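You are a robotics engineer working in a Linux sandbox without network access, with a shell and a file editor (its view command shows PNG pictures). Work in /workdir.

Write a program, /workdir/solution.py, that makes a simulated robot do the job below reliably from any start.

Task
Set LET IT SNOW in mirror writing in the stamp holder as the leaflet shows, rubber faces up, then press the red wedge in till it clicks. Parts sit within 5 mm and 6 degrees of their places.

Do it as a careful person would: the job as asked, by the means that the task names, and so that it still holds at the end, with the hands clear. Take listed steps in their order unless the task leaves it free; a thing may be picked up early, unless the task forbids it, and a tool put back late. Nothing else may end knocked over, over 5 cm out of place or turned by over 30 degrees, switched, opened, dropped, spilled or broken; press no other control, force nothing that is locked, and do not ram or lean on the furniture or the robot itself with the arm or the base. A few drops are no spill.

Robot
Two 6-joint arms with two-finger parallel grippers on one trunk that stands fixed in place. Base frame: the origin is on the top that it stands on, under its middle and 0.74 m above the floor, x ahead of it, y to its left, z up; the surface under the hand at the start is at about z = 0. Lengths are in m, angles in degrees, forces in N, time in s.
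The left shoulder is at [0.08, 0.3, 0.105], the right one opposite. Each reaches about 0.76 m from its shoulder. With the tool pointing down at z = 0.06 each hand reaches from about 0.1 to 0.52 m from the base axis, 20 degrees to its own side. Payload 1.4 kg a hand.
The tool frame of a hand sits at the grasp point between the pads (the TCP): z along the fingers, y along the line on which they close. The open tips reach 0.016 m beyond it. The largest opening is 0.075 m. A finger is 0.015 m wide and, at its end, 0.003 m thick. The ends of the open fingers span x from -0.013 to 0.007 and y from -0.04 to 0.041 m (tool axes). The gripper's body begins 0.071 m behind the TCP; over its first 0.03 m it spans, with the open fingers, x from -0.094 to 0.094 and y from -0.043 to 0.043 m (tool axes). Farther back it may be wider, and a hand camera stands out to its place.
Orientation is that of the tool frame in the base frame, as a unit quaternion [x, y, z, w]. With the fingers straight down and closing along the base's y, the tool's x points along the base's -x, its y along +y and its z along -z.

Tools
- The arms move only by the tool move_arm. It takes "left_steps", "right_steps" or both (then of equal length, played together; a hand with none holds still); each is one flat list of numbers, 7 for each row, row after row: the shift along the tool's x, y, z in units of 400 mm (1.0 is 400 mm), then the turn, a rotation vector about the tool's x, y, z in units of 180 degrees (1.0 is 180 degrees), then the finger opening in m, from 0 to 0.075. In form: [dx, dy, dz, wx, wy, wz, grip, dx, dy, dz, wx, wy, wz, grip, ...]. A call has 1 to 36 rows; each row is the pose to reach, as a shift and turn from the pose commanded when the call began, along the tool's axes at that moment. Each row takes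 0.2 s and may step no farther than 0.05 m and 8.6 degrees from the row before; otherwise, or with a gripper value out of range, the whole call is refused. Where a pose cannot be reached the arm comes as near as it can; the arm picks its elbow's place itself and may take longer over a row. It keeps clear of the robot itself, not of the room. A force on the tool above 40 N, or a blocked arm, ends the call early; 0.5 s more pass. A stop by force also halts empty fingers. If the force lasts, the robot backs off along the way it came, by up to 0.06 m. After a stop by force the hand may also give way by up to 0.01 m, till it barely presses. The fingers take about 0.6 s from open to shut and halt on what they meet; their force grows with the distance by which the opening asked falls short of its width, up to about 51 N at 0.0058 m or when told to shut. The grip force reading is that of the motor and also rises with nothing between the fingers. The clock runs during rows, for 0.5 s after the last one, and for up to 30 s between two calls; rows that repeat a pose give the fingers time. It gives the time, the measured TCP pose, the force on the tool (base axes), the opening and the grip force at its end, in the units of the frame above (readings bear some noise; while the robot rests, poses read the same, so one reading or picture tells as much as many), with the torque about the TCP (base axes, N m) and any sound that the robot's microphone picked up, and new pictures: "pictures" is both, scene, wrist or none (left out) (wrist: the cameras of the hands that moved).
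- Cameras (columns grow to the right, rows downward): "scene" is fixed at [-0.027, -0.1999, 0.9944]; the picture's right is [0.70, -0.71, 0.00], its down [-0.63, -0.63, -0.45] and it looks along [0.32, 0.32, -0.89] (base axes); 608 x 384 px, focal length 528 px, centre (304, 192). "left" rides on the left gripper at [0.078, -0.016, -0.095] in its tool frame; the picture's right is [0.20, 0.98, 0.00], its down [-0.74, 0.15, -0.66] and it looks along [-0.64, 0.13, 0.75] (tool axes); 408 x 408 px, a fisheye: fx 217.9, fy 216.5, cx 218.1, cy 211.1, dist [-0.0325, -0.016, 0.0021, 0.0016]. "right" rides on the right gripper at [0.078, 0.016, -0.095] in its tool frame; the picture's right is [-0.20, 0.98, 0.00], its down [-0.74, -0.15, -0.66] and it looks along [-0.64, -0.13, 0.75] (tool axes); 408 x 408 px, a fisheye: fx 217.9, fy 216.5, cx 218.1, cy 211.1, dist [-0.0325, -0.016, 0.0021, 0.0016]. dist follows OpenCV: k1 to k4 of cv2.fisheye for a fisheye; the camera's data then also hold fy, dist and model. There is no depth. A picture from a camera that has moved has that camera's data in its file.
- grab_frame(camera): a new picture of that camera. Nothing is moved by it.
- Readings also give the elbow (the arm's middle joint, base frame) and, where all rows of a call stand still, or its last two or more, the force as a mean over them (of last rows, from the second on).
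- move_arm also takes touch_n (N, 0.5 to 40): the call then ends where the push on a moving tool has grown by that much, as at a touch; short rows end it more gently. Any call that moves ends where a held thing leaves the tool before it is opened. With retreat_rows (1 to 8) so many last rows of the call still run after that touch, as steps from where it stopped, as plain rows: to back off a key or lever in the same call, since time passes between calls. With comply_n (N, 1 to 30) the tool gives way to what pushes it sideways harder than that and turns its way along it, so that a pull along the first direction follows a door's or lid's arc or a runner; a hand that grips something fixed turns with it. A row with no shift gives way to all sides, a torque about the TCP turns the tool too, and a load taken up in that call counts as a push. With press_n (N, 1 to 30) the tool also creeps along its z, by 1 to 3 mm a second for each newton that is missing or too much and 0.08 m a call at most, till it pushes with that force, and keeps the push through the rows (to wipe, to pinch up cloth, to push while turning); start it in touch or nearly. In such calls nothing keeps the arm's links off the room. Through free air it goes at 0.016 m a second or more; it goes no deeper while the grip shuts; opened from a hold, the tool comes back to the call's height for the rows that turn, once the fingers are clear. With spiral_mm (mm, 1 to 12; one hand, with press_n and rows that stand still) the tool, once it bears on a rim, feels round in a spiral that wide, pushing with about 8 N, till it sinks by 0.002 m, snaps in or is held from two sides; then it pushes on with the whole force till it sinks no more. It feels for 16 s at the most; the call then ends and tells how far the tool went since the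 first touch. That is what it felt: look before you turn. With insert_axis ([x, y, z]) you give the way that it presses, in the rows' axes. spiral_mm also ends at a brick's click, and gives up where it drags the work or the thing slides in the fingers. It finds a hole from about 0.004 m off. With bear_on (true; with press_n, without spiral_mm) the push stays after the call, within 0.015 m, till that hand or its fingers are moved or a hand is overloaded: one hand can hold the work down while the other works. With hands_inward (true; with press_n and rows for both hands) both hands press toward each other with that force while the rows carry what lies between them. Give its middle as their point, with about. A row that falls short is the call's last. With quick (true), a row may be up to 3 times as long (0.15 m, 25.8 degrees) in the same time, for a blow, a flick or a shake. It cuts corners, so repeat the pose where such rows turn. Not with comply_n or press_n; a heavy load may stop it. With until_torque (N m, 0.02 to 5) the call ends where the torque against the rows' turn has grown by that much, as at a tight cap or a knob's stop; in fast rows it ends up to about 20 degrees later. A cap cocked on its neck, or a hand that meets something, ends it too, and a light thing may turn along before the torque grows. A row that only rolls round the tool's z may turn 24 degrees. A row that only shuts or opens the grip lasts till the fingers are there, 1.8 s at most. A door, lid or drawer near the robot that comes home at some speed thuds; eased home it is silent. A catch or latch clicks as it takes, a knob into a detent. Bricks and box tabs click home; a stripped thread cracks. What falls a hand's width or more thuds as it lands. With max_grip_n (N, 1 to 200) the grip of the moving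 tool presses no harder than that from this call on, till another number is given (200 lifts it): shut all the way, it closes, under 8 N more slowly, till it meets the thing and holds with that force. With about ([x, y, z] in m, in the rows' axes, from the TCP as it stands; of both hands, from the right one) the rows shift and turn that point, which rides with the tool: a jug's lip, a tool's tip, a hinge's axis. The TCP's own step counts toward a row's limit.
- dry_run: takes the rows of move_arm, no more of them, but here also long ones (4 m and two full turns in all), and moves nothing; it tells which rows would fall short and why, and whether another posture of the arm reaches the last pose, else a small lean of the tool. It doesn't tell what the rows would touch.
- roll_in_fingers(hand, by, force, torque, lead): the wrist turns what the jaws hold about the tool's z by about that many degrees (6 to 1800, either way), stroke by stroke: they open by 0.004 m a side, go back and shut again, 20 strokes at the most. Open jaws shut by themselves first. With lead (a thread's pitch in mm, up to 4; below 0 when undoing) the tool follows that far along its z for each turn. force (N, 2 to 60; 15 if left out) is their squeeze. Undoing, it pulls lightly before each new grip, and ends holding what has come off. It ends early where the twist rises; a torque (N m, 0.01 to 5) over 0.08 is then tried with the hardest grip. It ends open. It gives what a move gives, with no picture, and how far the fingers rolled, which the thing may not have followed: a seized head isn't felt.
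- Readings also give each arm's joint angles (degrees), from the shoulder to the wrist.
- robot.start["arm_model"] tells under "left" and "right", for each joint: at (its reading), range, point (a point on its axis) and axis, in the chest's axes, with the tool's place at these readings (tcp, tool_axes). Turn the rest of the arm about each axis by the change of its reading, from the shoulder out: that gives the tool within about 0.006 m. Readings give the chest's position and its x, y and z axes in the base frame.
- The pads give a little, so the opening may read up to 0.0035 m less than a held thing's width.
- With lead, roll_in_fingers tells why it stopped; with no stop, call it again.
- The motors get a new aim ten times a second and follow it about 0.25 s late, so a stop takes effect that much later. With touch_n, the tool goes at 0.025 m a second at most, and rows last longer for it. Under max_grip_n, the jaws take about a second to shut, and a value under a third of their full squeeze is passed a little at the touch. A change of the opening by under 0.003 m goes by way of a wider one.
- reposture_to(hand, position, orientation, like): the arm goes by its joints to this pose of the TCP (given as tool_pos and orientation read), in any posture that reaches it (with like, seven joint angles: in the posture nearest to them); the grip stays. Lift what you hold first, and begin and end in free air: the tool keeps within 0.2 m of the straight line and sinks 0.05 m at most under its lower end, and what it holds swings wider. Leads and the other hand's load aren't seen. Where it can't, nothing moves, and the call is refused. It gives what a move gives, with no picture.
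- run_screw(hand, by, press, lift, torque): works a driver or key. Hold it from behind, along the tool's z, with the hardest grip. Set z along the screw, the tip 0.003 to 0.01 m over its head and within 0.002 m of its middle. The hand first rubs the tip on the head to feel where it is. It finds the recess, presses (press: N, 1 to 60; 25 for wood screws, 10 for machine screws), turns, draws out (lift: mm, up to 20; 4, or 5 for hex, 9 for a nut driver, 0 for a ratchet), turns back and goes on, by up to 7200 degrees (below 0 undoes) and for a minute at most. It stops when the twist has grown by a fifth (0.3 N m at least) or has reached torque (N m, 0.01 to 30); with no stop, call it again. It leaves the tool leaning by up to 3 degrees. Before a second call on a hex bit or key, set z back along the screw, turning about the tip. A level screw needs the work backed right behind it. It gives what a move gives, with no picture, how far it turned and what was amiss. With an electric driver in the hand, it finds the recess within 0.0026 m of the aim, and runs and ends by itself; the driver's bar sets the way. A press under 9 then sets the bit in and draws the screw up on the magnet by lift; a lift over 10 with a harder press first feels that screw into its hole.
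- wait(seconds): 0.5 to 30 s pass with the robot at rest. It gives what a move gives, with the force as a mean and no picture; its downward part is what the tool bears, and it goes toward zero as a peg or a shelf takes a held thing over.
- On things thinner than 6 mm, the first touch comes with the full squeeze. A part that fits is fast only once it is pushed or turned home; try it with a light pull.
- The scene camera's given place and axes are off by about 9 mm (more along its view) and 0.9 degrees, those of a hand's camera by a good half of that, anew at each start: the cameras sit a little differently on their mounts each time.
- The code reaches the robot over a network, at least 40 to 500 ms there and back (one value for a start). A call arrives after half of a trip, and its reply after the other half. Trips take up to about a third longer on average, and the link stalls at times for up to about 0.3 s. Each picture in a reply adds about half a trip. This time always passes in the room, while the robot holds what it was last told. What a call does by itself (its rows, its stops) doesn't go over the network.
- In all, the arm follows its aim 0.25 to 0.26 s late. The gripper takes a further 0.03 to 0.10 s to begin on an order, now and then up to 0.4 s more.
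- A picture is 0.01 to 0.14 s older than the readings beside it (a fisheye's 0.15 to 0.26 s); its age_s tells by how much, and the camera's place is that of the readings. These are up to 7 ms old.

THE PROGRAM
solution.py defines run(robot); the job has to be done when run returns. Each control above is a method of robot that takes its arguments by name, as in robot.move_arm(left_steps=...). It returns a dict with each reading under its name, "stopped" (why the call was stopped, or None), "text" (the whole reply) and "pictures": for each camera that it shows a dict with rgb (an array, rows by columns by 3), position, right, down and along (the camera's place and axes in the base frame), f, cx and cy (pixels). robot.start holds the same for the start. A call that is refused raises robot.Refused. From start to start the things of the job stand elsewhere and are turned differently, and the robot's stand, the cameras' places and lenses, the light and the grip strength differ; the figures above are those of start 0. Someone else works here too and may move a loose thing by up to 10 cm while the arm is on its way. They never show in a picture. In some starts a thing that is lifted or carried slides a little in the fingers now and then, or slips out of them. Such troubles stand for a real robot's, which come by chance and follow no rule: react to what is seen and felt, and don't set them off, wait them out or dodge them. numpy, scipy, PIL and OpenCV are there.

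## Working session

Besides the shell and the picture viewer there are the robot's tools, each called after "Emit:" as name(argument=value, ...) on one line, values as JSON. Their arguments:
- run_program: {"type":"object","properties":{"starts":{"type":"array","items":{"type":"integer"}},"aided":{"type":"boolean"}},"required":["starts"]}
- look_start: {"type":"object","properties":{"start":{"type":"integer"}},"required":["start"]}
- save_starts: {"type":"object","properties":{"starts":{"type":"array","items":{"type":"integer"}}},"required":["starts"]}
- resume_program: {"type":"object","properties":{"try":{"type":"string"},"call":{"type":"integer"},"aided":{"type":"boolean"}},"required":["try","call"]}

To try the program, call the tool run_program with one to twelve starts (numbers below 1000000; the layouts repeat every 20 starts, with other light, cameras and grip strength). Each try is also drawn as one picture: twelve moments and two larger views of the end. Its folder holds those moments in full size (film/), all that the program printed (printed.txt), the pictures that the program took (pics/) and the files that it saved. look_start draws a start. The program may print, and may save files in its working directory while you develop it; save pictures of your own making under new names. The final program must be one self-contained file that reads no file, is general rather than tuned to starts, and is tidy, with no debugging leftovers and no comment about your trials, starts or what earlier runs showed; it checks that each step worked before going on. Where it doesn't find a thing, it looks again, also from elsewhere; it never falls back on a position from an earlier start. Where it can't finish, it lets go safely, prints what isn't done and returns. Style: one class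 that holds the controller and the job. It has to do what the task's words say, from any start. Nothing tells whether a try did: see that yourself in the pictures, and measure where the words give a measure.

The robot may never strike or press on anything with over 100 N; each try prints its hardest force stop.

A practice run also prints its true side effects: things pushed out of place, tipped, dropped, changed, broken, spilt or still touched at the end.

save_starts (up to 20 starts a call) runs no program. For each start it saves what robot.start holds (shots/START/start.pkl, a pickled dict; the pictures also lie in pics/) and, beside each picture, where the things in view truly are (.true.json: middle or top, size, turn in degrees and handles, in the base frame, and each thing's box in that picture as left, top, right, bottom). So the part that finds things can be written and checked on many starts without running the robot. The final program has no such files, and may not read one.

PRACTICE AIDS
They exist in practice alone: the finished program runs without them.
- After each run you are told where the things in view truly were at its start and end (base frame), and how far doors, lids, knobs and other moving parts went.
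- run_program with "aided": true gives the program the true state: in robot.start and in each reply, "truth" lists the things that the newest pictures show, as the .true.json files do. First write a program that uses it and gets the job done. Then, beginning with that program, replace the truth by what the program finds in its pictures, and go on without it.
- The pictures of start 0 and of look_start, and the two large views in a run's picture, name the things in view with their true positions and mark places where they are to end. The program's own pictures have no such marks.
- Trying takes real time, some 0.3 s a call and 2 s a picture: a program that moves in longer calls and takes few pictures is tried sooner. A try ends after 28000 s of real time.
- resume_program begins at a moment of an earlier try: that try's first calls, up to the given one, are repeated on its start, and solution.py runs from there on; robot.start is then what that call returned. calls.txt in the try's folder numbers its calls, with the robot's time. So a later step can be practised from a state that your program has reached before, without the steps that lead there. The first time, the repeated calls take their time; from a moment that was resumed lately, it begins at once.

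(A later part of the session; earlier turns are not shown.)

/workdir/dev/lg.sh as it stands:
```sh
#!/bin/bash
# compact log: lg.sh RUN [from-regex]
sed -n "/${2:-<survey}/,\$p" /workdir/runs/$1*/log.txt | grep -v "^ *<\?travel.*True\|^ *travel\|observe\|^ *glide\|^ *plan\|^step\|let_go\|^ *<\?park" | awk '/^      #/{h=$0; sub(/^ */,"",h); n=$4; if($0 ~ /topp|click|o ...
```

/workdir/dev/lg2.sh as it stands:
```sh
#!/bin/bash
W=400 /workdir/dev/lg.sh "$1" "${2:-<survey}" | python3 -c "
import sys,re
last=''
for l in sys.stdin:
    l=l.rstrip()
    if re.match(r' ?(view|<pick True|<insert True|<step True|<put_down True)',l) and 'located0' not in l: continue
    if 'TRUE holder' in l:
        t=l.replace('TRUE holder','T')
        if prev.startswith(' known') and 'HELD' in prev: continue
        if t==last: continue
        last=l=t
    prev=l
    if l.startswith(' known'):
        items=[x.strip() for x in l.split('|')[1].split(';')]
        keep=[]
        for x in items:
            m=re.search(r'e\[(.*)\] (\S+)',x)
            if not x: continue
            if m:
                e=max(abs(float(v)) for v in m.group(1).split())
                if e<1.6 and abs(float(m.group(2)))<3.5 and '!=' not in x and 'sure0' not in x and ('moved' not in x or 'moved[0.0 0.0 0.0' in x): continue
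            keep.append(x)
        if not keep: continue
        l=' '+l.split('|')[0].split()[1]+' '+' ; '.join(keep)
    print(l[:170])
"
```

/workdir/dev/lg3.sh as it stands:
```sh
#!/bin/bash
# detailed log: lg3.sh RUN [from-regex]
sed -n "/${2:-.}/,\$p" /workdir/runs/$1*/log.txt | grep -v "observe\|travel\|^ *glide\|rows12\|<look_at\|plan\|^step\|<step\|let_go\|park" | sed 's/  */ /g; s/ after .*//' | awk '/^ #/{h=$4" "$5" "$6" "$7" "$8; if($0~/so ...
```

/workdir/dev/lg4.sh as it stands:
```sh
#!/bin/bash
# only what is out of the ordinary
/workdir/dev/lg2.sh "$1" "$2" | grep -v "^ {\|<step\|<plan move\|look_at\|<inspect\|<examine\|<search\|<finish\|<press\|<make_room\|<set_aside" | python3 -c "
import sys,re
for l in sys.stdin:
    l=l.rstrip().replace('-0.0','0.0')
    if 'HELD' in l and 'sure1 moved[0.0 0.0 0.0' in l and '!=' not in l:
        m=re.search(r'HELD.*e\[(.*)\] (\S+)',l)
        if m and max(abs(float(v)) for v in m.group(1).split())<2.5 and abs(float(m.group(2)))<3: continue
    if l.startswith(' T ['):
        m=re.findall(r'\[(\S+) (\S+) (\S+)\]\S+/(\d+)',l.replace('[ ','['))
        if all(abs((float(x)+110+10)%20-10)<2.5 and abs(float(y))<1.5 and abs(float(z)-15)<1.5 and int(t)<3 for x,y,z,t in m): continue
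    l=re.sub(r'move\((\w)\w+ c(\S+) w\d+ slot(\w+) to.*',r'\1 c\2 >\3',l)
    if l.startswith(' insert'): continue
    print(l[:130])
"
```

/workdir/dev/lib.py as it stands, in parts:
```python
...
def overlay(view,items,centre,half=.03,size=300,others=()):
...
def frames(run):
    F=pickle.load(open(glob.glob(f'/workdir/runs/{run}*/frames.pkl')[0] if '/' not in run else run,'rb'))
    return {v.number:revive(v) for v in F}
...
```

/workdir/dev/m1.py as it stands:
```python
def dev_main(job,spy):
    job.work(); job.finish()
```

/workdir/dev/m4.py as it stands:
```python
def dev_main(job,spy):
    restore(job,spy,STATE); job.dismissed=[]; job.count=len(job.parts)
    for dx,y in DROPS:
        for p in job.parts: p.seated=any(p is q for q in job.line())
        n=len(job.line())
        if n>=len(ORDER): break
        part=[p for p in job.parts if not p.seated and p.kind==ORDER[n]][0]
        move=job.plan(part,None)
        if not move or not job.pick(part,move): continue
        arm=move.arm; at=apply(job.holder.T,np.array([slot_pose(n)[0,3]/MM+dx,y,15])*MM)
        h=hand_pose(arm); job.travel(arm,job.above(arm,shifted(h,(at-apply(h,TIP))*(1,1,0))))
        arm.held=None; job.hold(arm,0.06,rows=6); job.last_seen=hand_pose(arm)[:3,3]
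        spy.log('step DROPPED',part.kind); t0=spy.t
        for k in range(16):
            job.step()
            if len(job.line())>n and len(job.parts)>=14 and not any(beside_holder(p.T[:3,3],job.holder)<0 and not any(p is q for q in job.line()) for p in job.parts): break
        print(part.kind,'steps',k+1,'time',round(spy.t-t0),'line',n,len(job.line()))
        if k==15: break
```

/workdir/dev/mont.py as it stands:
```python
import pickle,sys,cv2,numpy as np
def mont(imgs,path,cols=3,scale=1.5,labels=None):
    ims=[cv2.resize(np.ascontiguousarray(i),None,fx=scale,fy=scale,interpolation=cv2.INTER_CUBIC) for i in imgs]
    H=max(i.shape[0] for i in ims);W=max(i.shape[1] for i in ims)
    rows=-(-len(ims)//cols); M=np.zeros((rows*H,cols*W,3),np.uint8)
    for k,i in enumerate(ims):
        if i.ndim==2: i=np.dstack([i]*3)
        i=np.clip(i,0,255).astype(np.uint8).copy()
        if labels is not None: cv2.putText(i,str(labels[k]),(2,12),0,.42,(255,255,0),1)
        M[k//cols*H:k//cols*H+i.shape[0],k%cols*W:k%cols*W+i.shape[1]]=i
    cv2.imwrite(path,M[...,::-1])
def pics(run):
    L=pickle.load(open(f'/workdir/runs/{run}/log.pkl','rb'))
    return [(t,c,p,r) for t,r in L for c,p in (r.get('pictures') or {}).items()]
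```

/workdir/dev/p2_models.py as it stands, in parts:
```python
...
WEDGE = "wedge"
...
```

Emit:
resume_program(try="027_start1", call=108, aided=true)

```text
start 1: the program ran to its end; ended at 876 s after 213 calls; force stops 0; side effects: none; picture: runs/031_start1/film.png
truly, at the start (base frame, m): stamp holder middle [0.305, 0.078, 0.021], turned -89.0 degrees; letter w stamp middle [0.364, -0.046, 0.024], turned 118.0 degrees; letter o stamp middle [0.202, -0.05, 0.015], turned -80.0 degrees; letter n stamp middle [0.466, -0.197, 0.024], turned 58.0 degrees; letter s stamp middle [0.348, -0.109, 0.024], turned -143.0 degrees; snowflake stamp middle [0.457, 0.155, 0.024], turned 54.0 degrees; letter t stamp middle [0.244, -0.088, 0.024], turned 114.0 degrees; letter i stamp middle [0.239, 0.076, 0.024], turned -162.0 degrees; snowflake stamp middle [0.493, 0.057, 0.024], turned -99.0 degrees; letter t stamp middle [0.443, 0.198, 0.024], turned 175.0 degrees; letter e stamp middle [0.188, -0.015, 0.01], turned 38.0 degrees; letter l stamp middle [0.256, -0.144, 0.024], turned 173.0 degrees; locking wedge middle [0.443, 0.062, 0.025], turned 101.0 degrees; letter h stamp middle [0.459, 0.29, 0.024], turned -89.0 degrees; letter a stamp middle [0.39, 0.079, 0.024], turned -89.0 degrees; blue project board middle [0.365, 0.079, 0.009], turned -89.0 degrees
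truly, at the end (base frame, m): stamp holder middle [0.305, 0.078, 0.021], turned -89.0 degrees; letter w stamp middle [0.305, 0.188, 0.036], turned -89.0 degrees; letter o stamp middle [0.305, 0.168, 0.036], turned -89.0 degrees; letter n stamp middle [0.305, 0.148, 0.036], turned 91.0 degrees; letter s stamp middle [0.305, 0.128, 0.036], turned -89.0 degrees; snowflake stamp middle [0.306, 0.048, 0.036], turned -89.0 degrees; letter t stamp middle [0.306, 0.028, 0.036], turned -89.0 degrees; letter i stamp middle [0.306, 0.068, 0.036], turned 91.0 degrees; snowflake stamp middle [0.305, 0.108, 0.036], turned -89.0 degrees; letter t stamp middle [0.305, 0.088, 0.036], turned -89.0 degrees; letter e stamp middle [0.188, -0.015, 0.01], turned 38.0 degrees; letter l stamp middle [0.256, -0.144, 0.024], turned 173.0 degrees; locking wedge middle [0.443, 0.062, 0.025], turned 101.0 degrees; blue project board middle [0.365, 0.079, 0.009], turned -89.0 degrees; letter a stamp middle [0.39, 0.079, 0.024], turned -89.0 degrees; letter h stamp middle [0.459, 0.29, 0.024], turned -89.0 degrees
* steps 13 time 545 line 4 9
Traceback (most recent call last):
  File "solution.py", line 2006, in run
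    dev_main(job,spy)
    ~~~~~~~~^^^^^^^^^
  File "solution.py", line 2018, in dev_main
    part=[p for p in job.parts if not p.seated and p.kind==ORDER[n]][0]
         ~~~~~~~~~~~~~~~~~~~~~~~~~~~~~~~~~~~~~~~~~~~~~~~~~~~~~~~~~~~^^^
IndexError: list index out of range

t 875.6 calls 321 pics 67 cpu 104
```

```bash
cd /workdir/dev; ./lg4.sh 031 | head -70
```

```text
(no output)
```

```bash
cd /workdir/dev; cat lg2.sh; ls -la --time-style=full-iso ../runs/031*/ ../runs/030*/ | cut -c24-120 | grep -v state; grep -v "^      \|glide\|travel\|observe\|park" ../runs/031*/log.txt | cut -c1-150 | head -60
```

```text
#!/bin/bash
W=400 /workdir/dev/lg.sh "$1" "${2:-<survey}" | python3 -c "
import sys,re
last=''
for l in sys.stdin:
    l=l.rstrip()
    if re.match(r' ?(view|<pick True|<insert True|<step True|<put_down True)',l) and 'located0' not in l: continue
    if 'TRUE holder' in l:
        t=l.replace('TRUE holder','T')
        if prev.startswith(' known') and 'HELD' in prev: continue
        if t==last: continue
        last=l=t
    prev=l
    if l.startswith(' known'):
        items=[x.strip() for x in l.split('|')[1].split(';')]
        keep=[]
        for x in items:
            m=re.search(r'e\[(.*)\] (\S+)',x)
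            if not x: continue
            if m:
                e=max(abs(float(v)) for v in m.group(1).split())
                if e<1.6 and abs(float(m.group(2)))<3.5 and '!=' not in x and 'sure0' not in x and ('moved' not in x or 'moved[0.0 0.0 0.0' in x): continue
            keep.append(x)
        if not keep: continue
        l=' '+l.split('|')[0].split()[1]+' '+' ; '.join(keep)
    print(l[:170])
"


nt    4096 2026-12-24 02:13:10.435102972 +0000 .
nt    4096 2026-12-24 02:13:32.451101984 +0000 ..
nt    2116 1970-01-01 00:00:00.000000000 +0000 calls.txt
nt    4096 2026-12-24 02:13:10.411102973 +0000 film
nt 1472241 1970-01-01 00:00:00.000000000 +0000 film.png
nt       5 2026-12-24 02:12:55.463103645 +0000 frames.pkl
nt     538 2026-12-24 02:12:55.459103645 +0000 log.txt
nt    4096 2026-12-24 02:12:55.410505409 +0000 pics
nt     563 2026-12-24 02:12:55.463103645 +0000 printed.txt
nt  103942 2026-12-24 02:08:14.209099483 +0000 solution.py



nt     4096 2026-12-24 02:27:59.983063024 +0000 .
nt     4096 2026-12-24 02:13:32.451101984 +0000 ..
nt     6602 1970-01-01 00:00:00.000000000 +0000 calls.txt
nt     4096 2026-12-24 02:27:59.955063025 +0000 film
nt  1701975 1970-01-01 00:00:00.000000000 +0000 film.png
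nt 21813824 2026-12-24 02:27:24.223064630 +0000 frames.pkl
nt    45020 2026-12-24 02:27:24.195064631 +0000 log.txt
nt     4096 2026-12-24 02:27:21.050876525 +0000 pics
nt      408 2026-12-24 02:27:24.223064630 +0000 printed.txt
nt   103942 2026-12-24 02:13:32.461371125 +0000 solution.py
plan *@[ 22.6 126.9  24. ]/170/up1.00 None
<plan move(left c1.21 w24 slotNone to[ 80. 100.]) 0.5s 
pick *@[ 22.6 126.9  24. ]/170/up1.00 move(left c1.21 w24 slotNone to[ 80. 100.])
<pick True 3.0s 
step DROPPED *
step
 search [-28.4 -52.1  99.9] <function StampSetter.step.<lo
  look_at [-28.4 -52.1  20. ] 0.2
  <look_at view26 1.6s 
 <search None 4.6s 
<step None 4.6s 
step
 examine None@[-22.4 -54.2  36. ]/-0/up0.00
  look_at [-22.4 -54.2  36. ] 0.17 [   0.3  656.2 -754.6]
  <look_at view27 1.3s 
  look_at [-22.4 -54.2  36. ] 0.17 [  -0.3 -656.2 -754.6]
  <look_at view28 1.8s 
  look_at [-22.4 -54.2  36. ] 0.17 [-656.2    0.3 -754.6]
  <look_at view29 1.6s 
 <examine None 9.5s 
<step None 9.5s 
step
 plan *@[-22.5 -61.8  39.6]/173/up0.71 None
 <plan None 17.9s 
 make_room *@[-22.5 -61.8  39.6]/173/up0.71
  plan S@[-50.4 -59.3  36. ]/0/up1.00 None
  <plan move(left c1.16 w24 slotNone to[-60.  20.]) 0.5s 
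  pick S@[-50.4 -59.3  36. ]/0/up1.00 move(left c1.16 w24 slotNone to[-60.  20.])
  <pick True 2.5s 
  put_down left [-60.  20.  24.] 0.006
   let_go left 0.006
   <let_go None 2.4s 
  <put_down True 4.3s 
 <make_room True 7.2s 
<step True 25.2s 
step
 inspect_line
  look_at [-85.4 -59.9  41. ] 0.15
  <look_at view33 1.6s 
  look_at [ -0.4 -59.8  41. ] 0.15
  <look_at view34 2.0s 
  look_at [ 85.  -59.8  41. ] 0.15
  <look_at view35 1.8s 
 <inspect_line None 5.4s 
<step None 5.4s 
step
 plan *@[-22.4 -61.5  38.9]/174/up0.68 None
 <plan move(left c1.76 w20 slotNone to[60. 20.]) 0.5s 
 pick *@[-22.4 -61.5  38.9]/174/up0.68 move(left c1.76 w20 slotNone to[60. 20.])
 <pick True 1.6s 
 put_down left [60. 20. 24.] 0.006
  let_go left 0.006
  <let_go None 1.4s 
 <put_down True 3.1s 
<step None 5.2s 
step
 plan S@[-60.4  20.7  24. ]/-28/up1.00 3
 <plan move(left c1.08 w24 slot3 to[-50. -60.]) 0.0s 
 pick S@[-60.4  20.7  24. ]/-28/up1.00 move(left c1.08 w24 slot3 to[-50. -60.])
 <pick True 1.7s 
```

```bash
cd /workdir/dev; ./lg4.sh 031 DROPPED | head -60; ls -la --time-style=full-iso ../runs/027*/solution.py ../runs/027*/log.txt ../runs/027*/state18.pkl ../runs/025*/{solution.py,log.txt} | cut -c30-; tail -2 ../runs/027*/printed.txt
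```

```text
 search [-28.4 -52.1 99.9] <function StampSetter.step.<lo
 HA*TITLwWONS W e[-0.1 -1.7 -0. ] -0.1 tilt0
 examine None@[-22.4 -54.2 36. ]/-0/up0.00
 <plan None 17.9s
 make_room *@[-22.5 -61.8 39.6]/173/up0.71
 pick S@[-50.4 -59.3 36. ]/0/up1.00 l c1.16 >None
 put_down left [-60. 20. 24.] 0.006
 HA*TITLwWON*S N e[ 0.1 -1.6 -0. ] 0.6 tilt0
 inspect_line
 pick *@[-22.4 -61.5 38.9]/174/up0.68 l c1.76 >None
 put_down left [60. 20. 24.] 0.006
 pick S@[-60.4 20.7 24. ]/-28/up1.00 l c1.08 >3
 HA*TITLwWONS* N e[ 0.2 -1.6 0. ] 0.6 tilt0
 pick *@[59.5 21. 24. ]/62/up1.00 l c1.16 >4
 HA*TITLwWONS* W e[ 0.4 -1.8 -0. ] 0.9 tilt0
 pick T@[-118.1 79.4 24. ]/-96/up1.00 l c2.57 >None
 HA*TITLwWONS* H e[-0.7 -2.5 0. ] 0.4 tilt0
 put_down left [-60. 40. 24.] 0.006
 HA*ITLwWONS*T W e[-0.1 -1.8 -0. ] 0.3 tilt0 ; O e[ 0. -1.6 -0. ] 0.0 tilt0 ; N e[ 0.1 -1.6 -0. ] 0.0 tilt0
 pick T@[-59.5 40.9 24. ]/-29/up1.00 l c1.11 >5
 HA*ITLwWONS*T N e[ 0.3 -1.7 -0. ] 1.3 tilt0
 pick I@[ 1.9 -125.8 24. ]/107/up1.00 l c1.07 >6
 HA*TLwWONS*TI S e[ 0.2 -0.5 -0. ] 4.4 tilt0
 pick *@[-75.3 92. 24. ]/143/up1.00 l c1.19 >7
 HATLwWONS*TI S e[ 0.3 -0.3 -0. ] 4.1 tilt0
 HATLwWONS*TI S e[ 0.2 -0.4 -0. ] 4.1 tilt0
 pick T@[ 166. -122.6 24. ]/-156/up1.00 r c1.54 >8
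 search [ 49. -59.6 36. ] <function StampSetter.step.<lo
Traceback (most recent call last):
 File "solution.py", line 2006, in run
 dev_main(job,spy)
 ~~~~~~~~^^^^^^^^^
 File "solution.py", line 2018, in dev_main
 part=[p for p in job.parts if not p.seated and p.kind==ORDER[n]][0]
 ~~~~~~~~~~~~~~~~~~~~~~~~~~~~~~~~~~~~~~~~~~~~~~~~~~~~~~~~~~~^^^
IndexError: list index out of range

82 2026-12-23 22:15:46.351742658 +0000 ../runs/025_start5/log.txt
33 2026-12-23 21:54:25.348735533 +0000 ../runs/025_start5/solution.py
66 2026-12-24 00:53:17.743318207 +0000 ../runs/027_start0/log.txt
03 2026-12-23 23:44:33.754912433 +0000 ../runs/027_start0/solution.py
04 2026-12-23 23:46:04.129667335 +0000 ../runs/027_start0/state18.pkl
21 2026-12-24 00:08:13.391439656 +0000 ../runs/027_start1/log.txt
03 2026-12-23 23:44:36.359565024 +0000 ../runs/027_start1/solution.py
01 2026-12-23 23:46:16.074319304 +0000 ../runs/027_start1/state18.pkltail: option used in invalid context -- 2
```

```bash
cd /workdir/dev; cat p[0-9]_*.py t2.py m1.py > ../solution.py; python -c "import ast;ast.parse(open('../solution.py').read())"
```

```text
(no output)
```

Emit:
run_program(starts=[14,0,3,12,9,4], aided=true)

```text
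start 14: the program ran to its end; ended at 757 s after 337 calls; force stops 0; side effects: none; picture: runs/032_start14/film.png
truly, at the start (base frame, m): stamp holder middle [0.31, 0.22, 0.021], turned -90.0 degrees; letter w stamp middle [0.431, 0.083, 0.024], turned -69.0 degrees; letter o stamp middle [0.336, 0.407, 0.024], turned 62.0 degrees; letter n stamp middle [0.247, 0.152, 0.024], turned 89.0 degrees; letter s stamp middle [0.466, -0.066, 0.024], turned 144.0 degrees; snowflake stamp middle [0.465, 0.223, 0.024], turned -8.0 degrees; letter t stamp middle [0.344, -0.08, 0.024], turned -46.0 degrees; letter i stamp middle [0.264, 0.045, 0.024], turned -146.0 degrees; snowflake stamp middle [0.393, 0.506, 0.024], turned -91.0 degrees; letter t stamp middle [0.509, 0.043, 0.024], turned -155.0 degrees; letter e stamp middle [0.256, 0.341, 0.024], turned 10.0 degrees; letter l stamp middle [0.24, 0.193, 0.024], turned -166.0 degrees; locking wedge middle [0.255, 0.252, 0.025], turned 8.0 degrees; letter a stamp middle [0.395, 0.22, 0.024], turned -90.0 degrees; blue project board middle [0.37, 0.22, 0.009], turned -90.0 degrees; letter h stamp middle [0.465, 0.43, 0.024], turned -90.0 degrees
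truly, at the end (base frame, m): stamp holder middle [0.31, 0.22, 0.021], turned -90.0 degrees; letter w stamp middle [0.31, 0.33, 0.036], turned -90.0 degrees; letter o stamp middle [0.31, 0.31, 0.036], turned -90.0 degrees; letter n stamp middle [0.31, 0.29, 0.036], turned 90.0 degrees; letter s stamp middle [0.31, 0.27, 0.036], turned 90.0 degrees; snowflake stamp middle [0.31, 0.25, 0.036], turned -90.0 degrees; letter t stamp middle [0.31, 0.17, 0.036], turned -90.0 degrees; letter i stamp middle [0.31, 0.21, 0.036], turned -90.0 degrees; snowflake stamp middle [0.31, 0.19, 0.036], turned 90.0 degrees; letter t stamp middle [0.31, 0.23, 0.036], turned -90.0 degrees; letter e stamp middle [0.31, 0.15, 0.036], turned -90.0 degrees; letter l stamp middle [0.31, 0.13, 0.036], turned -90.0 degrees; locking wedge middle [0.31, 0.108, 0.037], turned -90.0 degrees; letter h stamp middle [0.465, 0.43, 0.024], turned -90.0 degrees; blue project board middle [0.37, 0.22, 0.009], turned -90.0 degrees; letter a stamp middle [0.395, 0.22, 0.024], turned -90.0 degrees
Done: the line is set and the wedge has clicked.
t 756.7 calls 337 pics 68 cpu 107

start 0: the program ran to its end; ended at 608 s after 292 calls; force stops 0; side effects: none; picture: runs/032_start0/film.png
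truly, at the start (base frame, m): stamp holder middle [0.161, 0.08, 0.019], turned 105.0 degrees; letter w stamp middle [0.402, 0.404, 0.024], turned 139.0 degrees; letter o stamp middle [0.243, 0.35, 0.024], turned 114.0 degrees; letter n stamp middle [0.453, -0.127, 0.024], turned 84.0 degrees; letter s stamp middle [0.428, 0.187, 0.024], turned 48.0 degrees; snowflake stamp middle [0.433, 0.136, 0.024], turned 119.0 degrees; letter t stamp middle [0.365, -0.109, 0.024], turned -121.0 degrees; letter i stamp middle [0.461, -0.065, 0.024], turned -53.0 degrees; snowflake stamp middle [0.338, 0.392, 0.024], turned -103.0 degrees; letter t stamp middle [0.3, -0.001, 0.024], turned -124.0 degrees; letter e stamp middle [0.274, 0.068, 0.024], turned 100.0 degrees; letter l stamp middle [0.291, 0.286, 0.024], turned -57.0 degrees; locking wedge middle [0.331, 0.065, 0.025], turned 146.0 degrees; letter h stamp middle [0.407, 0.352, 0.024], turned -89.0 degrees; letter a stamp middle [0.341, 0.14, 0.024], turned -89.0 degrees; blue project board middle [0.316, 0.14, 0.009], turned -89.0 degrees
truly, at the end (base frame, m): stamp holder middle [0.16, 0.08, 0.019], turned 105.0 degrees; letter w stamp middle [0.186, -0.026, 0.038], turned 105.0 degrees; letter o stamp middle [0.181, -0.007, 0.037], turned 105.0 degrees; letter n stamp middle [0.176, 0.013, 0.037], turned 105.0 degrees; letter s stamp middle [0.171, 0.032, 0.036], turned -75.0 degrees; snowflake stamp middle [0.166, 0.051, 0.035], turned 105.0 degrees; letter t stamp middle [0.146, 0.129, 0.032], turned 105.0 degrees; letter i stamp middle [0.156, 0.09, 0.034], turned -75.0 degrees; snowflake stamp middle [0.151, 0.109, 0.033], turned 105.0 degrees; letter t stamp middle [0.161, 0.071, 0.035], turned 105.0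 degrees; letter e stamp middle [0.141, 0.148, 0.032], turned 105.0 degrees; letter l stamp middle [0.136, 0.168, 0.031], turned 105.0 degrees; locking wedge middle [0.131, 0.188, 0.031], turned -76.0 degrees; letter h stamp middle [0.407, 0.351, 0.024], turned -89.0 degrees; letter a stamp middle [0.341, 0.14, 0.024], turned -89.0 degrees; blue project board middle [0.316, 0.14, 0.009], turned -89.0 degrees
Done: the line is set and the wedge has clicked.
t 607.9 calls 292 pics 64 cpu 55

start 3: the program ran to its end; ended at 747 s after 337 calls; force stops 0; side effects: none; picture: runs/032_start3/film.png
truly, at the start (base frame, m): stamp holder middle [0.281, 0.086, 0.021], turned -100.0 degrees; letter w stamp middle [0.381, 0.026, 0.024], turned 127.0 degrees; letter o stamp middle [0.36, -0.084, 0.024], turned 126.0 degrees; letter n stamp middle [0.493, 0.105, 0.024], turned -139.0 degrees; letter s stamp middle [0.246, -0.195, 0.024], turned 172.0 degrees; snowflake stamp middle [0.361, 0.297, 0.024], turned -117.0 degrees; letter t stamp middle [0.48, -0.142, 0.024], turned -103.0 degrees; letter i stamp middle [0.388, 0.197, 0.024], turned 20.0 degrees; snowflake stamp middle [0.372, 0.372, 0.024], turned 44.0 degrees; letter t stamp middle [0.368, -0.159, 0.024], turned 95.0 degrees; letter e stamp middle [0.421, -0.072, 0.024], turned -71.0 degrees; letter l stamp middle [0.339, -0.271, 0.01], turned -116.0 degrees; locking wedge middle [0.263, -0.115, 0.025], turned 146.0 degrees; letter h stamp middle [0.465, 0.28, 0.024], turned -90.0 degrees; letter a stamp middle [0.395, 0.07, 0.024], turned -90.0 degrees; blue project board middle [0.37, 0.07, 0.009], turned -90.0 degrees
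truly, at the end (base frame, m): stamp holder middle [0.281, 0.086, 0.021], turned -100.0 degrees; letter w stamp middle [0.301, 0.194, 0.036], turned -100.0 degrees; letter o stamp middle [0.298, 0.175, 0.036], turned 80.0 degrees; letter n stamp middle [0.294, 0.155, 0.036], turned -100.0 degrees; letter s stamp middle [0.29, 0.135, 0.036], turned -100.0 degrees; snowflake stamp middle [0.287, 0.116, 0.036], turned 80.0 degrees; letter t stamp middle [0.272, 0.037, 0.036], turned -100.0 degrees; letter i stamp middle [0.28, 0.076, 0.036], turned -100.0 degrees; snowflake stamp middle [0.276, 0.057, 0.036], turned -100.0 degrees; letter t stamp middle [0.283, 0.096, 0.036], turned -100.0 degrees; letter e stamp middle [0.269, 0.017, 0.036], turned -100.0 degrees; letter l stamp middle [0.265, -0.002, 0.036], turned -100.0 degrees; locking wedge middle [0.261, -0.024, 0.037], turned 81.0 degrees; letter h stamp middle [0.465, 0.28, 0.024], turned -90.0 degrees; blue project board middle [0.37, 0.07, 0.009], turned -90.0 degrees; letter a stamp middle [0.395, 0.07, 0.024], turned -90.0 degrees
Done: the line is set and the wedge has clicked.
t 747.1 calls 337 pics 70 cpu 116

start 12: the program ran to its end; ended at 2615 s after 1480 calls; force stops 0; side effects: none; picture: runs/032_start12/film.png
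truly, at the start (base frame, m): stamp holder middle [0.26, 0.17, 0.021], turned -90.0 degrees; letter w stamp middle [0.429, 0.276, 0.024], turned -84.0 degrees; letter o stamp middle [0.273, 0.414, 0.024], turned 77.0 degrees; letter n stamp middle [0.44, 0.18, 0.024], turned -126.0 degrees; letter s stamp middle [0.437, -0.068, 0.024], turned 172.0 degrees; snowflake stamp middle [0.386, 0.343, 0.024], turned 117.0 degrees; letter t stamp middle [0.362, -0.107, 0.024], turned 17.0 degrees; letter i stamp middle [0.182, 0.138, 0.024], turned 149.0 degrees; snowflake stamp middle [0.379, 0.029, 0.024], turned -147.0 degrees; letter t stamp middle [0.194, 0.196, 0.024], turned -154.0 degrees; letter e stamp middle [0.359, -0.02, 0.024], turned 22.0 degrees; letter l stamp middle [0.267, 0.368, 0.024], turned -39.0 degrees; locking wedge middle [0.133, -0.05, 0.008], turned 14.0 degrees; letter h stamp middle [0.415, 0.38, 0.024], turned -90.0 degrees; letter a stamp middle [0.345, 0.17, 0.024], turned -90.0 degrees; blue project board middle [0.32, 0.17, 0.009], turned -90.0 degrees
truly, at the end (base frame, m): stamp holder middle [0.258, 0.169, 0.021], turned -90.0 degrees; letter w stamp middle [0.259, 0.279, 0.036], turned -90.0 degrees; letter o stamp middle [0.259, 0.259, 0.036], turned -90.0 degrees; letter n stamp middle [0.259, 0.239, 0.036], turned -90.0 degrees; letter s stamp middle [0.259, 0.219, 0.036], turned 90.0 degrees; snowflake stamp middle [0.259, 0.199, 0.036], turned 90.0 degrees; letter t stamp middle [0.258, 0.119, 0.036], turned -90.0 degrees; letter i stamp middle [0.258, 0.159, 0.036], turned 90.0 degrees; snowflake stamp middle [0.258, 0.139, 0.036], turned 90.0 degrees; letter t stamp middle [0.259, 0.179, 0.036], turned -90.0 degrees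; letter e stamp middle [0.258, 0.099, 0.036], turned -90.0 degrees; letter l stamp middle [0.258, 0.079, 0.036], turned -90.0 degrees; locking wedge middle [0.257, 0.058, 0.037], turned -90.0 degrees; letter h stamp middle [0.414, 0.379, 0.024], turned -90.0 degrees; blue project board middle [0.319, 0.17, 0.009], turned -90.0 degrees; letter a stamp middle [0.344, 0.17, 0.024], turned -90.0 degrees
Not done. Not seen in place: nothing - wedge locked: False
t 2615.2 calls 1480 pics 191 cpu 192

start 9: the program ran to its end; ended at 919 s after 395 calls; force stops 0; side effects: none; picture: runs/032_start9/film.png
truly, at the start (base frame, m): stamp holder middle [0.251, 0.146, 0.019], turned -9.0 degrees; letter w stamp middle [0.471, 0.069, 0.024], turned 30.0 degrees; letter o stamp middle [0.348, -0.136, 0.024], turned -6.0 degrees; letter n stamp middle [0.435, -0.258, 0.015], turned 47.0 degrees; letter s stamp middle [0.236, -0.143, 0.024], turned 70.0 degrees; snowflake stamp middle [0.297, 0.232, 0.024], turned -88.0 degrees; letter t stamp middle [0.358, -0.075, 0.024], turned 10.0 degrees; letter i stamp middle [0.465, 0.178, 0.024], turned -133.0 degrees; snowflake stamp middle [0.304, 0.284, 0.024], turned 175.0 degrees; letter t stamp middle [0.414, -0.127, 0.024], turned -122.0 degrees; letter e stamp middle [0.292, -0.099, 0.024], turned -79.0 degrees; letter l stamp middle [0.227, 0.063, 0.024], turned -133.0 degrees; locking wedge middle [0.464, -0.13, 0.025], turned -78.0 degrees; letter h stamp middle [0.465, 0.28, 0.024], turned -90.0 degrees; letter a stamp middle [0.395, 0.07, 0.024], turned -90.0 degrees; blue project board middle [0.37, 0.07, 0.009], turned -90.0 degrees
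truly, at the end (base frame, m): stamp holder middle [0.25, 0.146, 0.019], turned -9.0 degrees; letter w stamp middle [0.142, 0.164, 0.033], turned -9.0 degrees; letter o stamp middle [0.161, 0.16, 0.033], turned -9.0 degrees; letter n stamp middle [0.181, 0.158, 0.033], turned -9.0 degrees; letter s stamp middle [0.201, 0.154, 0.034], turned 171.0 degrees; snowflake stamp middle [0.22, 0.151, 0.034], turned -9.0 degrees; letter t stamp middle [0.24, 0.147, 0.034], turned -9.0 degrees; letter i stamp middle [0.26, 0.144, 0.035], turned 171.0 degrees; snowflake stamp middle [0.28, 0.141, 0.035], turned 171.0 degrees; letter t stamp middle [0.299, 0.138, 0.035], turned -9.0 degrees; letter e stamp middle [0.319, 0.135, 0.035], turned -9.0 degrees; letter l stamp middle [0.339, 0.132, 0.036], turned -10.0 degrees; locking wedge middle [0.36, 0.128, 0.037], turned 171.0 degrees; letter h stamp middle [0.465, 0.28, 0.024], turned -90.0 degrees; blue project board middle [0.37, 0.07, 0.009], turned -90.0 degrees; letter a stamp middle [0.395, 0.07, 0.024], turned -90.0 degrees
Done: the line is set and the wedge has clicked.
t 919.1 calls 395 pics 78 cpu 83

start 4: the program ran to its end; ended at 1220 s after 490 calls; force stops 0; side effects: none; picture: runs/032_start4/film.png
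truly, at the start (base frame, m): stamp holder middle [0.312, 0.165, 0.021], turned -99.0 degrees; letter w stamp middle [0.283, -0.028, 0.024], turned -155.0 degrees; letter o stamp middle [0.426, 0.204, 0.024], turned -13.0 degrees; letter n stamp middle [0.258, -0.077, 0.024], turned -64.0 degrees; letter s stamp middle [0.304, -0.178, 0.024], turned -39.0 degrees; snowflake stamp middle [0.481, 0.127, 0.024], turned -174.0 degrees; letter t stamp middle [0.393, -0.19, 0.024], turned 174.0 degrees; letter i stamp middle [0.423, 0.251, 0.024], turned -176.0 degrees; snowflake stamp middle [0.498, 0.169, 0.024], turned 178.0 degrees; letter t stamp middle [0.42, -0.239, 0.024], turned -21.0 degrees; letter e stamp middle [0.186, 0.097, 0.012], turned 94.0 degrees; letter l stamp middle [0.489, 0.052, 0.024], turned -179.0 degrees; locking wedge middle [0.478, -0.075, 0.025], turned -128.0 degrees; letter h stamp middle [0.465, 0.28, 0.024], turned -90.0 degrees; letter a stamp middle [0.395, 0.07, 0.024], turned -90.0 degrees; blue project board middle [0.37, 0.07, 0.009], turned -90.0 degrees
truly, at the end (base frame, m): stamp holder middle [0.312, 0.165, 0.021], turned -99.0 degrees; letter w stamp middle [0.33, 0.274, 0.036], turned -99.0 degrees; letter o stamp middle [0.327, 0.254, 0.036], turned -99.0 degrees; letter n stamp middle [0.324, 0.234, 0.036], turned -99.0 degrees; letter s stamp middle [0.32, 0.214, 0.036], turned -99.0 degrees; snowflake stamp middle [0.317, 0.195, 0.036], turned 81.0 degrees; letter t stamp middle [0.314, 0.175, 0.036], turned -99.0 degrees; letter i stamp middle [0.311, 0.155, 0.036], turned 81.0 degrees; snowflake stamp middle [0.308, 0.135, 0.036], turned 81.0 degrees; letter t stamp middle [0.304, 0.116, 0.036], turned -99.0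 degrees; letter e stamp middle [0.301, 0.096, 0.036], turned -99.0 degrees; letter l stamp middle [0.297, 0.076, 0.036], turned -99.0 degrees; locking wedge middle [0.294, 0.055, 0.037], turned -99.0 degrees; letter h stamp middle [0.465, 0.28, 0.024], turned -90.0 degrees; blue project board middle [0.37, 0.07, 0.009], turned -90.0 degrees; letter a stamp middle [0.395, 0.07, 0.024], turned -90.0 degrees
Done: the line is set and the wedge has clicked.
t 1220.1 calls 490 pics 122 cpu 230
```

```bash
cd /workdir/dev
for r in ../runs/032*; do echo $r $(stat -c %y $r/log.txt | cut -c12-19) $(grep -c sound $r/log.txt) $(grep sound $r/log.txt | sed 's/.*sound//' | tr '\n' ' '); done; ./lg3.sh 032_start12 "pick wedge" | head -90
```

```text
../runs/032_start0 02:48:49 1 snap
../runs/032_start12 03:27:16 0
../runs/032_start14 02:52:15 1 snap
../runs/032_start3 02:52:11 1 snap
../runs/032_start4 03:02:10 1 snap
../runs/032_start9 02:54:41 1 snap
 pick wedge@[ 220.2 -187.3 7.9]/103/up-0.00 move(left c4.58 w24 slotNone to[ 160. -120.])
 view88 call#392 located1 surprise 1.6 -1.3 -0.7 -0.0 0.4 0.3
 known HAWONS*TI*TELw | wedge e[0.7 0.1 0. ] -4.7 tilt90
 TRUE holder [ -0. -60. 21.] 0.0 E[70. -0. 15.]0/0 L[90. -0. 15.]0/0
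   g -0.7 0.4 -1.5 0.3 rows14 F[0. 0. 1.] w35.5
   g -1.2 0.1 0.2 0.5 rows4 F[-0. 0. 1.] w35.5
   g -2.0 0.3 0.4 0.5 rows5 F[-0. -0. 1.] w35.5
 <pick False 0.3s 
 search [ 221.2 -189.5 85.1] <function StampSetter.step.<lo
 look_at [ 221.2 -189.5 20. ] 0.2
 view89 call#399 located1 surprise -0.1 0.8 0.8 -1.0 -0.2 0.9
 known HAWONS*TI*TEL | 
 TRUE holder [ -0. -60. 21.] 0.0 E[70. -0. 15.]0/0 L[90. -0. 15.]0/0
 look_at [ 200. -190. 20.] 0.2
 view90 call#401 located1 surprise -1.2 0.5 -0.0 0.0 -0.3 -0.3
 known HAWONS*TI*TEL | 
 TRUE holder [ -0. -60. 21.] 0.0 E[70. -0. 15.]0/0 L[90. -0. 15.]0/0
 <search None 3.4s 
 examine wedge@[ 230. -190.8 8. ]/120/up0.00
 look_at [ 230. -190.8 8. ] 0.17 [ 642. -135.5 -754.6]
 view91 call#403 located1 surprise 1.4 -0.2 0.6 0.6 -1.0 -0.2
 known HAWONS*TI*TEL | 
 TRUE holder [ -0. -60. 21.] 0.0 E[70. -0. 15.]0/0 L[90. -0. 15.]0/0
 look_at [ 230. -190.8 8. ] 0.17 [-642. 135.5 -754.6]
 view92 call#407 located1 surprise -2.7 0.3 0.4 0.6 0.8 0.1
 known HAWONS*TI*TEL | 
 TRUE holder [ -0. -60. 21.] 0.0 E[70. -0. 15.]0/0 L[90. -0. 15.]0/0
 look_at [ 230. -190.8 8. ] 0.17 [ 135.5 642. -754.6]
 view93 call#409 located1 surprise -1.4 -2.7 -0.7 -0.5 0.5 0.0
 known HAWONS*TI*TEL | 
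 TRUE holder [ -0. -60. 21.] 0.0 E[70. -0. 15.]0/0 L[90. -0. 15.]0/0
 look_at [ 230. -190.8 8. ] 0.17 [-135.5 -642. -754.6]
 view94 call#412 located1 surprise -1.2 -1.5 -0.3 0.4 0.1 1.1
 known HAWONS*TI*TEL | E e[-1.1 0.5 0. ] -0.0 tilt0
 TRUE holder [ -0. -60. 21.] 0.0 E[70. -0. 15.]0/0 L[90. -0. 15.]0/0
 <examine None 7.2s 
 pick wedge@[ 227.5 -185.5 7.7]/-34/up-0.00 move(right c4.59 w24 slotNone to[ 160. -120.])
 view95 call#414 located1 surprise 1.9 2.6 0.3 0.4 -0.3 0.0
 known HAWONS*TI*TELw | wedge e[0.7 1.1 0. ] 67.3 tilt90
 TRUE holder [ -0. -60. 21.] 0.0 E[70. -0. 15.]0/0 L[90. -0. 15.]0/0
   g -3.0 2.0 0.3 -0.0 rows14 F[0. 1. 1.] w36.0
   g -2.6 2.2 2.0 -0.0 rows3 F[-0. 1. 1.] w36.0
   g -2.9 0.2 -1.0 0.4 rows3 F[-0. 1. 1.] w36.0
   g -1.7 -0.3 0.9 -0.0 rows3 F[0. 0. 1.] w36.0
   g -2.8 -0.1 -1.3 0.5 rows3 F[0. 0. 1.] w36.0
   g -1.0 -0.4 0.5 -0.2 rows3 F[0. 0. 0.] w36.0
   g -0.8 -0.5 1.0 -0.0 rows4 F[ 0. -1. 0.]
 <pick True 0.3s 
 put_down right [ 160. -120. 17.] 0.006
 view96 call#425 located1 surprise 1.5 -0.8 0.2 -0.2 -0.5 -0.5
 known HAWONS*TI*TEL | HELD sure1 moved[0.0 0.0 -0.0 0.0 0.0 0.0] wedge e[ 0.2 0.9 -0.3] 23.5 tilt90
 TRUE holder [ -0. -60. 21.] 0.0 E[70. -0. 15.]0/0 L[90. -0. 15.]0/0
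   g -3.1 3.0 0.7 0.1 rows14 F[-0. -1. -1.] w23.0
   g -2.8 2.2 3.0 -0.1 rows3 F[-0. 0. 1.] w23.0
   g -1.6 1.4 -1.6 0.3 rows3 F[-0. 0. 1.] w23.0
   g -0.9 0.1 2.2 0.3 rows3 F[-0. -1. 0.] w23.0
   g -1.2 0.7 -2.4 0.3 rows3 F[-0. -1. 0.] w23.0
   g 0.1 0.8 1.0 0.3 rows3 F[ 0. -1. 1.]
   g 0.3 0.9 0.4 0.3 rows2 F[-0. -0. -0.] w23.0
 view97 call#435 located1 surprise 1.3 -1.0 1.3 -0.3 -0.4 0.2
 known HAWONS*TI*TELw | wedge e[0.9 1.4 0. ] 36.1 tilt90 ; holder e[0. 0. 0.] -0.0 tilt0
 TRUE holder [ -0. -60. 21.] 0.0 E[70. -0. 15.]0/0 L[90. -0. 15.]0/0
 <put_down True 0.8s 
 examine wedge@[ 160.9 -119.6 17. ]/91/up0.00
 look_at [ 160.9 -119.6 17. ] 0.17 [ 301.7 582.7 -754.6]
 view98 call#437 located1 surprise -0.3 2.2 -0.7 0.3 0.2 -0.7
 known HAWONS*TI*TEL | * e[-0.6 1. -0. ] 0.5 tilt0 ; T e[-0.2 1.9 -0. ] 0.7 tilt0 ; E e[-0.4 1.1 -0. ] 1.2 tilt0 ; L e[-0.2 0.7 -0. ] 2.3 tilt0
 TRUE holder [ -0. -60. 21.] 0.0 E[70. -0. 15.]0/0 L[90. -0. 15.]0/0
 look_at [ 160.9 -119.6 17. ] 0.17 [-301.7 -582.7 -754.6]
 view99 call#440 located1 surprise -1.6 -1.2 -0.4 -0.3 0.5 1.3
 known HAWONS*TI*TEL | L e[-0.1 0.3 -0. ] 2.0 tilt0 ; holder e[-0.1 -0.1 0. ] -0.0 tilt0
 TRUE holder [ -0. -60. 21.] 0.0 E[70. -0. 15.]0/0 L[90. -0. 15.]0/0
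 look_at [ 160.9 -119.6 17. ] 0.17 [ 582.7 -301.7 -754.6]
 view100 call#443 located1 surprise 0.6 -0.1 -0.4 0.1 -0.1 -0.5
 known HAWONS*TI*TEL | 
 TRUE holder [ -0. -60. 21.] 0.0 E[70. -0. 15.]0/0 L[90. -0. 15.]0/0
 look_at [ 160.9 -119.6 17. ] 0.17 [-582.7 301.7 -754.6]
 view101 call#446 located1 surprise -1.9 -0.4 0.9 0.0 0.4 0.0
 known HAWONS*TI*TEL | 
 TRUE holder [ -0. -60. 21.] 0.0 E[70. -0. 15.]0/0 L[90. -0. 15.]0/0
 <examine None 8.4s 
 pick wedge@[ 159.1 -122.5 17. ]/-108/up-0.00 move(right c3.48 w24 slotNone to[ 160. -120.])
 view102 call#448 located1 surprise -1.3 -0.8 0.6 -0.5 -0.1 -0.6
 known HAWONS*TI*TELw | T e[-0.1 1.1 -0. ] -0.4 tilt0 ; wedge e[-1.1 -0.9 0. ] 89.6 tilt90 ; holder e[-0.6 0.4 0. ] -0.0 tilt0
 TRUE holder [ -0. -60. 21.] 0.0 E[70. -0. 15.]0/0 L[90. -0. 15.]0/0
   g -2.5 3.2 -0.5 -0.2 rows13 F[1. 1. 0.] w36.0
   g -2.6 2.9 2.0 0.1 rows3 F[-0. 1. -1.] w36.0
   g -1.0 2.1 -2.2 0.1 rows3 F[-0. 1. -1.] w36.0
   g 0.1 0.8 1.4 0.1 rows3 F[1. 0. 1.] w36.0
   g -0.3 1.2 1.1 0.2 rows4 F[-0. 0. 1.] w36.0
```

```bash
cd /workdir/dev; ./lg4.sh 032_start12 "pick wedge" | grep -v "^ HA" | uniq -c | head -40; ./lg3.sh 032_start12 "insert .* 11" | grep -v "known\|view" | head -75; tail -5 ../runs/032_start12/printed.txt | cut -c1-600
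```

```text
      1  pick wedge@[ 220.2 -187.3 7.9]/103/up0.00 l c4.58 >None
      1  <pick False 0.3s
      1  search [ 221.2 -189.5 85.1] <function StampSetter.step.<lo
      1  examine wedge@[ 230. -190.8 8. ]/120/up0.00
      1  pick wedge@[ 227.5 -185.5 7.7]/-34/up0.00 r c4.59 >None
      1  put_down right [ 160. -120. 17.] 0.006
      1  examine wedge@[ 160.9 -119.6 17. ]/91/up0.00
      1  pick wedge@[ 159.1 -122.5 17. ]/-108/up0.00 r c3.48 >None
      1  put_down right [ 160.5 -119.7 25. ] 0.006
      1  pick wedge@[ 160. -119.2 25. ]/28/up1.00 l c1.09 >11
      1  T [ -0. -60. 21.] 0.0 L[90. -0. 15.]0/0 wedge[112. -0. 16.]0/180
      1  press wedge@[110.9 -60.4 37. ]/-2/up1.00
      1  press wedge@[111.5 -61.1 37. ]/-2/up1.00
      1  press wedge@[111.8 -61.6 37. ]/-1/up1.00
      1  press wedge@[111.8 -61.1 37. ]/-1/up1.00
      1  press wedge@[112.2 -61.6 37. ]/-2/up1.00
      1  press wedge@[112.1 -61.7 37. ]/-2/up1.00
      1  press wedge@[112. -61.6 37. ]/-1/up1.00
      1  press wedge@[112. -61.5 37. ]/-1/up1.00
      1  press wedge@[112.1 -61.7 37. ]/-2/up1.00
      1  T [ -0. -60. 21.] 0.0 L[90. -0. 15.]0/0 wedge[112. -1. 16.]0/180
      2  press wedge@[112. -61.6 37. ]/-2/up1.00
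      1  press wedge@[112. -62.1 37. ]/-2/up1.00
      1  press wedge@[111.8 -61.7 37. ]/-1/up1.00
      1  press wedge@[112.1 -61.6 37. ]/0/up1.00
      1  press wedge@[112.3 -61.8 37. ]/-1/up1.00
      2  press wedge@[112.2 -61.9 37. ]/-2/up1.00
      1  press wedge@[112. -61.7 37. ]/-1/up1.00
      1  press wedge@[112.2 -61.9 37. ]/1/up1.00
      1  press wedge@[112.5 -61.9 37. ]/-0/up1.00
      1  press wedge@[112.5 -61.4 37. ]/-0/up1.00
      1  press wedge@[112.6 -61.8 37. ]/0/up1.00
      1  T [ -0. -61. 21.] 0.0 L[90. 1. 15.]0/0 wedge[112. -0. 16.]0/180
      1  press wedge@[112.6 -61.9 37. ]/1/up1.00
      2  press wedge@[112.8 -61.6 37. ]/3/up1.00
      1  T [ -0. -61. 21.] 0.0 L[90. -0. 15.]0/0 wedge[112. -0. 16.]0/180
      1  press wedge@[113. -61.7 37. ]/2/up1.00
      1  press wedge@[113. -61.2 37. ]/2/up1.00
      1  press wedge@[112.8 -61.8 37. ]/3/up1.00
      1  press wedge@[112.9 -61.8 37. ]/3/up1.00
 insert left 11
 TRUE holder [ -0. -60. 21.] 0.0 E[70. -0. 15.]0/0 L[90. -0. 15.]0/0
   g -0.5 1.1 -0.8 0.5 rows3 F[ 1. -3. 0.]
   g -1.1 0.9 1.5 0.6 rows4 F[-1. 1. 0.] w23.0
   g 1.1 0.4 -2.9 0.4 rows4 F[-1. 1. 0.] w23.0
   g -0.1 -0.1 0.8 0.4 rows4 F[-0. 1. 0.] w23.0
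 TRUE holder [ -0. -60. 21.] 0.0 L[90. -0. 15.]0/0 wedge[113. -0. 37.]-1/180
   g -0.7 -0.1 0.6 0.5 rows6 F[0. 0. 1.] w23.0
   g -0.7 -0.1 0.6 0.5 rows1 F[-0. 1. -0.] w23.0
   g -1.8 -0.1 1.0 0.5 rows2 F[0. 1. 0.] w23.0
 TRUE holder [ -0. -60. 21.] 0.0 L[90. -0. 15.]0/0 wedge[112. -0. 16.]0/180
 <insert True 1.4s 
 press wedge@[110.9 -60.4 37. ]/-2/up1.00
 TRUE holder [ -0. -60. 21.] 0.0 L[90. -0. 15.]0/0 wedge[112. -0. 16.]0/180
   g 0.0 2.1 -1.6 0.3 rows2 F[ 1. -1. 0.]
   g -1.3 0.8 1.3 0.7 rows4 F[1. 1. 2.] w0.0
   g 1.6 0.7 -2.5 0.4 rows4 F[1. 1. 2.] w0.0
   g 0.4 -0.4 0.3 0.5 rows4 F[-0. -0. 2.] w0.0
   g -0.1 -0.5 1.2 0.7 rows2 F[-1. 0. 2.] w0.0
   g -0.4 -0.7 3.2 0.7 rows1 F[ 1. -1. 12.]
   g -0.1 -1.6 5.1 0.4 rows1 F[ 4. -0. 16.]
   g -0.5 -2.4 6.8 0.3 rows1 F[ 3. -0. 23.]
   g 2.9 1.1 -3.0 -0.0 rows3 F[-0. 1. -0.] w0.0
 <press None 0.4s 
 press wedge@[111.5 -61.1 37. ]/-2/up1.00
 TRUE holder [ -0. -60. 21.] 0.0 L[90. -0. 15.]0/0 wedge[112. -0. 16.]0/180
   g -0.2 2.2 -1.6 0.3 rows2 F[ 1. -2. -1.]
   g -1.2 1.1 1.0 0.4 rows4 F[-0. 1. 0.] w0.0
   g -1.5 0.8 1.8 0.6 rows2 F[ 0. -1. 3.]
   g -1.6 0.3 3.2 0.6 rows1 F[ 2. -0. 11.]
   g -1.6 -0.4 5.4 0.3 rows1 F[ 2. -1. 17.]
   g -1.6 -0.8 7.7 0.0 rows1 F[ 2. 0. 22.]
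   g -2.4 -1.8 9.3 0.3 rows1 F[ 3. 1. 26.]
   g 0.4 1.3 -2.8 -0.0 rows4 F[ 0. 0. -2.]
 <press None 0.4s 
 press wedge@[111.8 -61.6 37. ]/-1/up1.00
 TRUE holder [ -0. -60. 21.] 0.0 L[90. -0. 15.]0/0 wedge[112. -0. 16.]0/180
   g -0.9 1.8 -1.3 0.3 rows2 F[ 0. 0. -1.]
   g -1.6 1.2 1.5 0.4 rows4 F[-0. 0. 1.] w0.0
   g 1.0 1.8 -1.8 0.3 rows4 F[-0. 0. 1.] w0.0
   g -0.5 -0.2 -0.2 0.5 rows4 F[-0. -1. 0.] w0.0
   g -0.8 -0.3 1.4 0.5 rows2 F[-0. -1. 3.] w0.0
   g -1.0 -1.0 3.3 0.5 rows1 F[ 2. -0. 13.]
   g -0.8 -1.6 5.3 0.3 rows1 F[ 2. 0. 17.]
   g -1.3 -2.3 7.1 0.3 rows1 F[ 3. 2. 24.]
   g 2.3 1.1 -3.3 -0.2 rows3 F[-0. 2. -1.] w0.0
 <press None 0.4s 
 press wedge@[111.8 -61.1 37. ]/-1/up1.00
 TRUE holder [ -0. -60. 21.] 0.0 L[90. -0. 15.]0/0 wedge[112. -0. 16.]0/180
   g 0.2 1.8 -1.0 0.2 rows2 F[ 0. -2. 0.]
   g -1.5 0.5 1.1 0.6 rows4 F[ 1. -0. 0.]
   g 1.3 1.9 -1.8 0.2 rows4 F[ 1. -0. 0.]
   g -0.1 0.4 -0.0 0.5 rows4 F[-1. 1. 0.] w0.0
   g -0.1 0.8 1.7 0.6 rows2 F[-1. 1. 0.] w0.0
   g 0.1 0.1 3.7 0.5 rows1 F[ 2. -1. 13.]
   g 0.2 -0.5 5.5 0.3 rows1 F[ 3. -0. 18.]
   g 0.3 -1.0 7.6 0.1 rows1 F[ 4. 1. 22.]
   g 3.1 1.7 -2.0 -0.2 rows3 F[-1. 1. 0.] w0.0
 <press None 0.4s 
 press wedge@[112.2 -61.6 37. ]/-2/up1.00
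 TRUE holder [ -0. -60. 21.] 0.0 L[90. -0. 15.]0/0 wedge[112. -0. 16.]0/180
   g -0.2 2.4 -1.5 0.3 rows2 F[ 1. -1. -0.]
   g -1.4 1.1 1.7 0.6 rows4 F[-0. 0. 1.] w0.0
   g 1.6 0.7 -2.8 0.3 rows4 F[-0. 0. 1.] w0.0
   g -0.3 -0.3 -0.1 0.5 rows4 F[-0. 1. 1.] w0.0
   g -0.3 -0.7 1.5 0.5 rows2 F[ 0. -0. 7.]
   g -0.1 -0.9 3.3 0.4 rows1 F[ 2. -0. 13.]
   g -0.3 -1.5 5.3 0.3 rows1 F[ 1. -0. 16.]
   g -0.3 -2.0 7.4 0.1 rows1 F[ 3. 0. 22.]
   g -1.2 -3.2 9.2 0.2 rows1 F[ 4. 0. 28.]
   g 2.6 0.7 -2.3 -0.2 rows4 F[-1. 2. -1.] w0.0
 <press None 0.4s 
 press wedge@[112.1 -61.7 37. ]/-2/up1.00
 TRUE holder [ -0. -60. 21.] 0.0 L[90. -0. 15.]0/0 wedge[112. -0. 16.]0/180
   g -0.0 2.3 -1.5 0.2 rows2 F[ 1. -2. 0.]
Not done. Not seen in place: nothing - wedge locked: False
t 2615.2 calls 1480 pics 191 cpu 192
```

```bash
cd /workdir/dev; cat > g1.py <<'EOF'
from lib import *
F=frames('032_start12'); ims=[];lab=[]
for n in [84,85,86,87,91,92,93,94,98,99,100,101,102,103,104,105,106,107]:
    v=F[n]; t=[t for t in v.truth if t[0]==WEDGE]
    if t: ims.append(overlay(v,[],t[0][1][:3,3],.026,180)); lab.append(f'{n} t{t[0][2]}')
mont(ims,'../v/a.png',6,1,lab)
EOF
python g1.py
```

```text
(no output)
```

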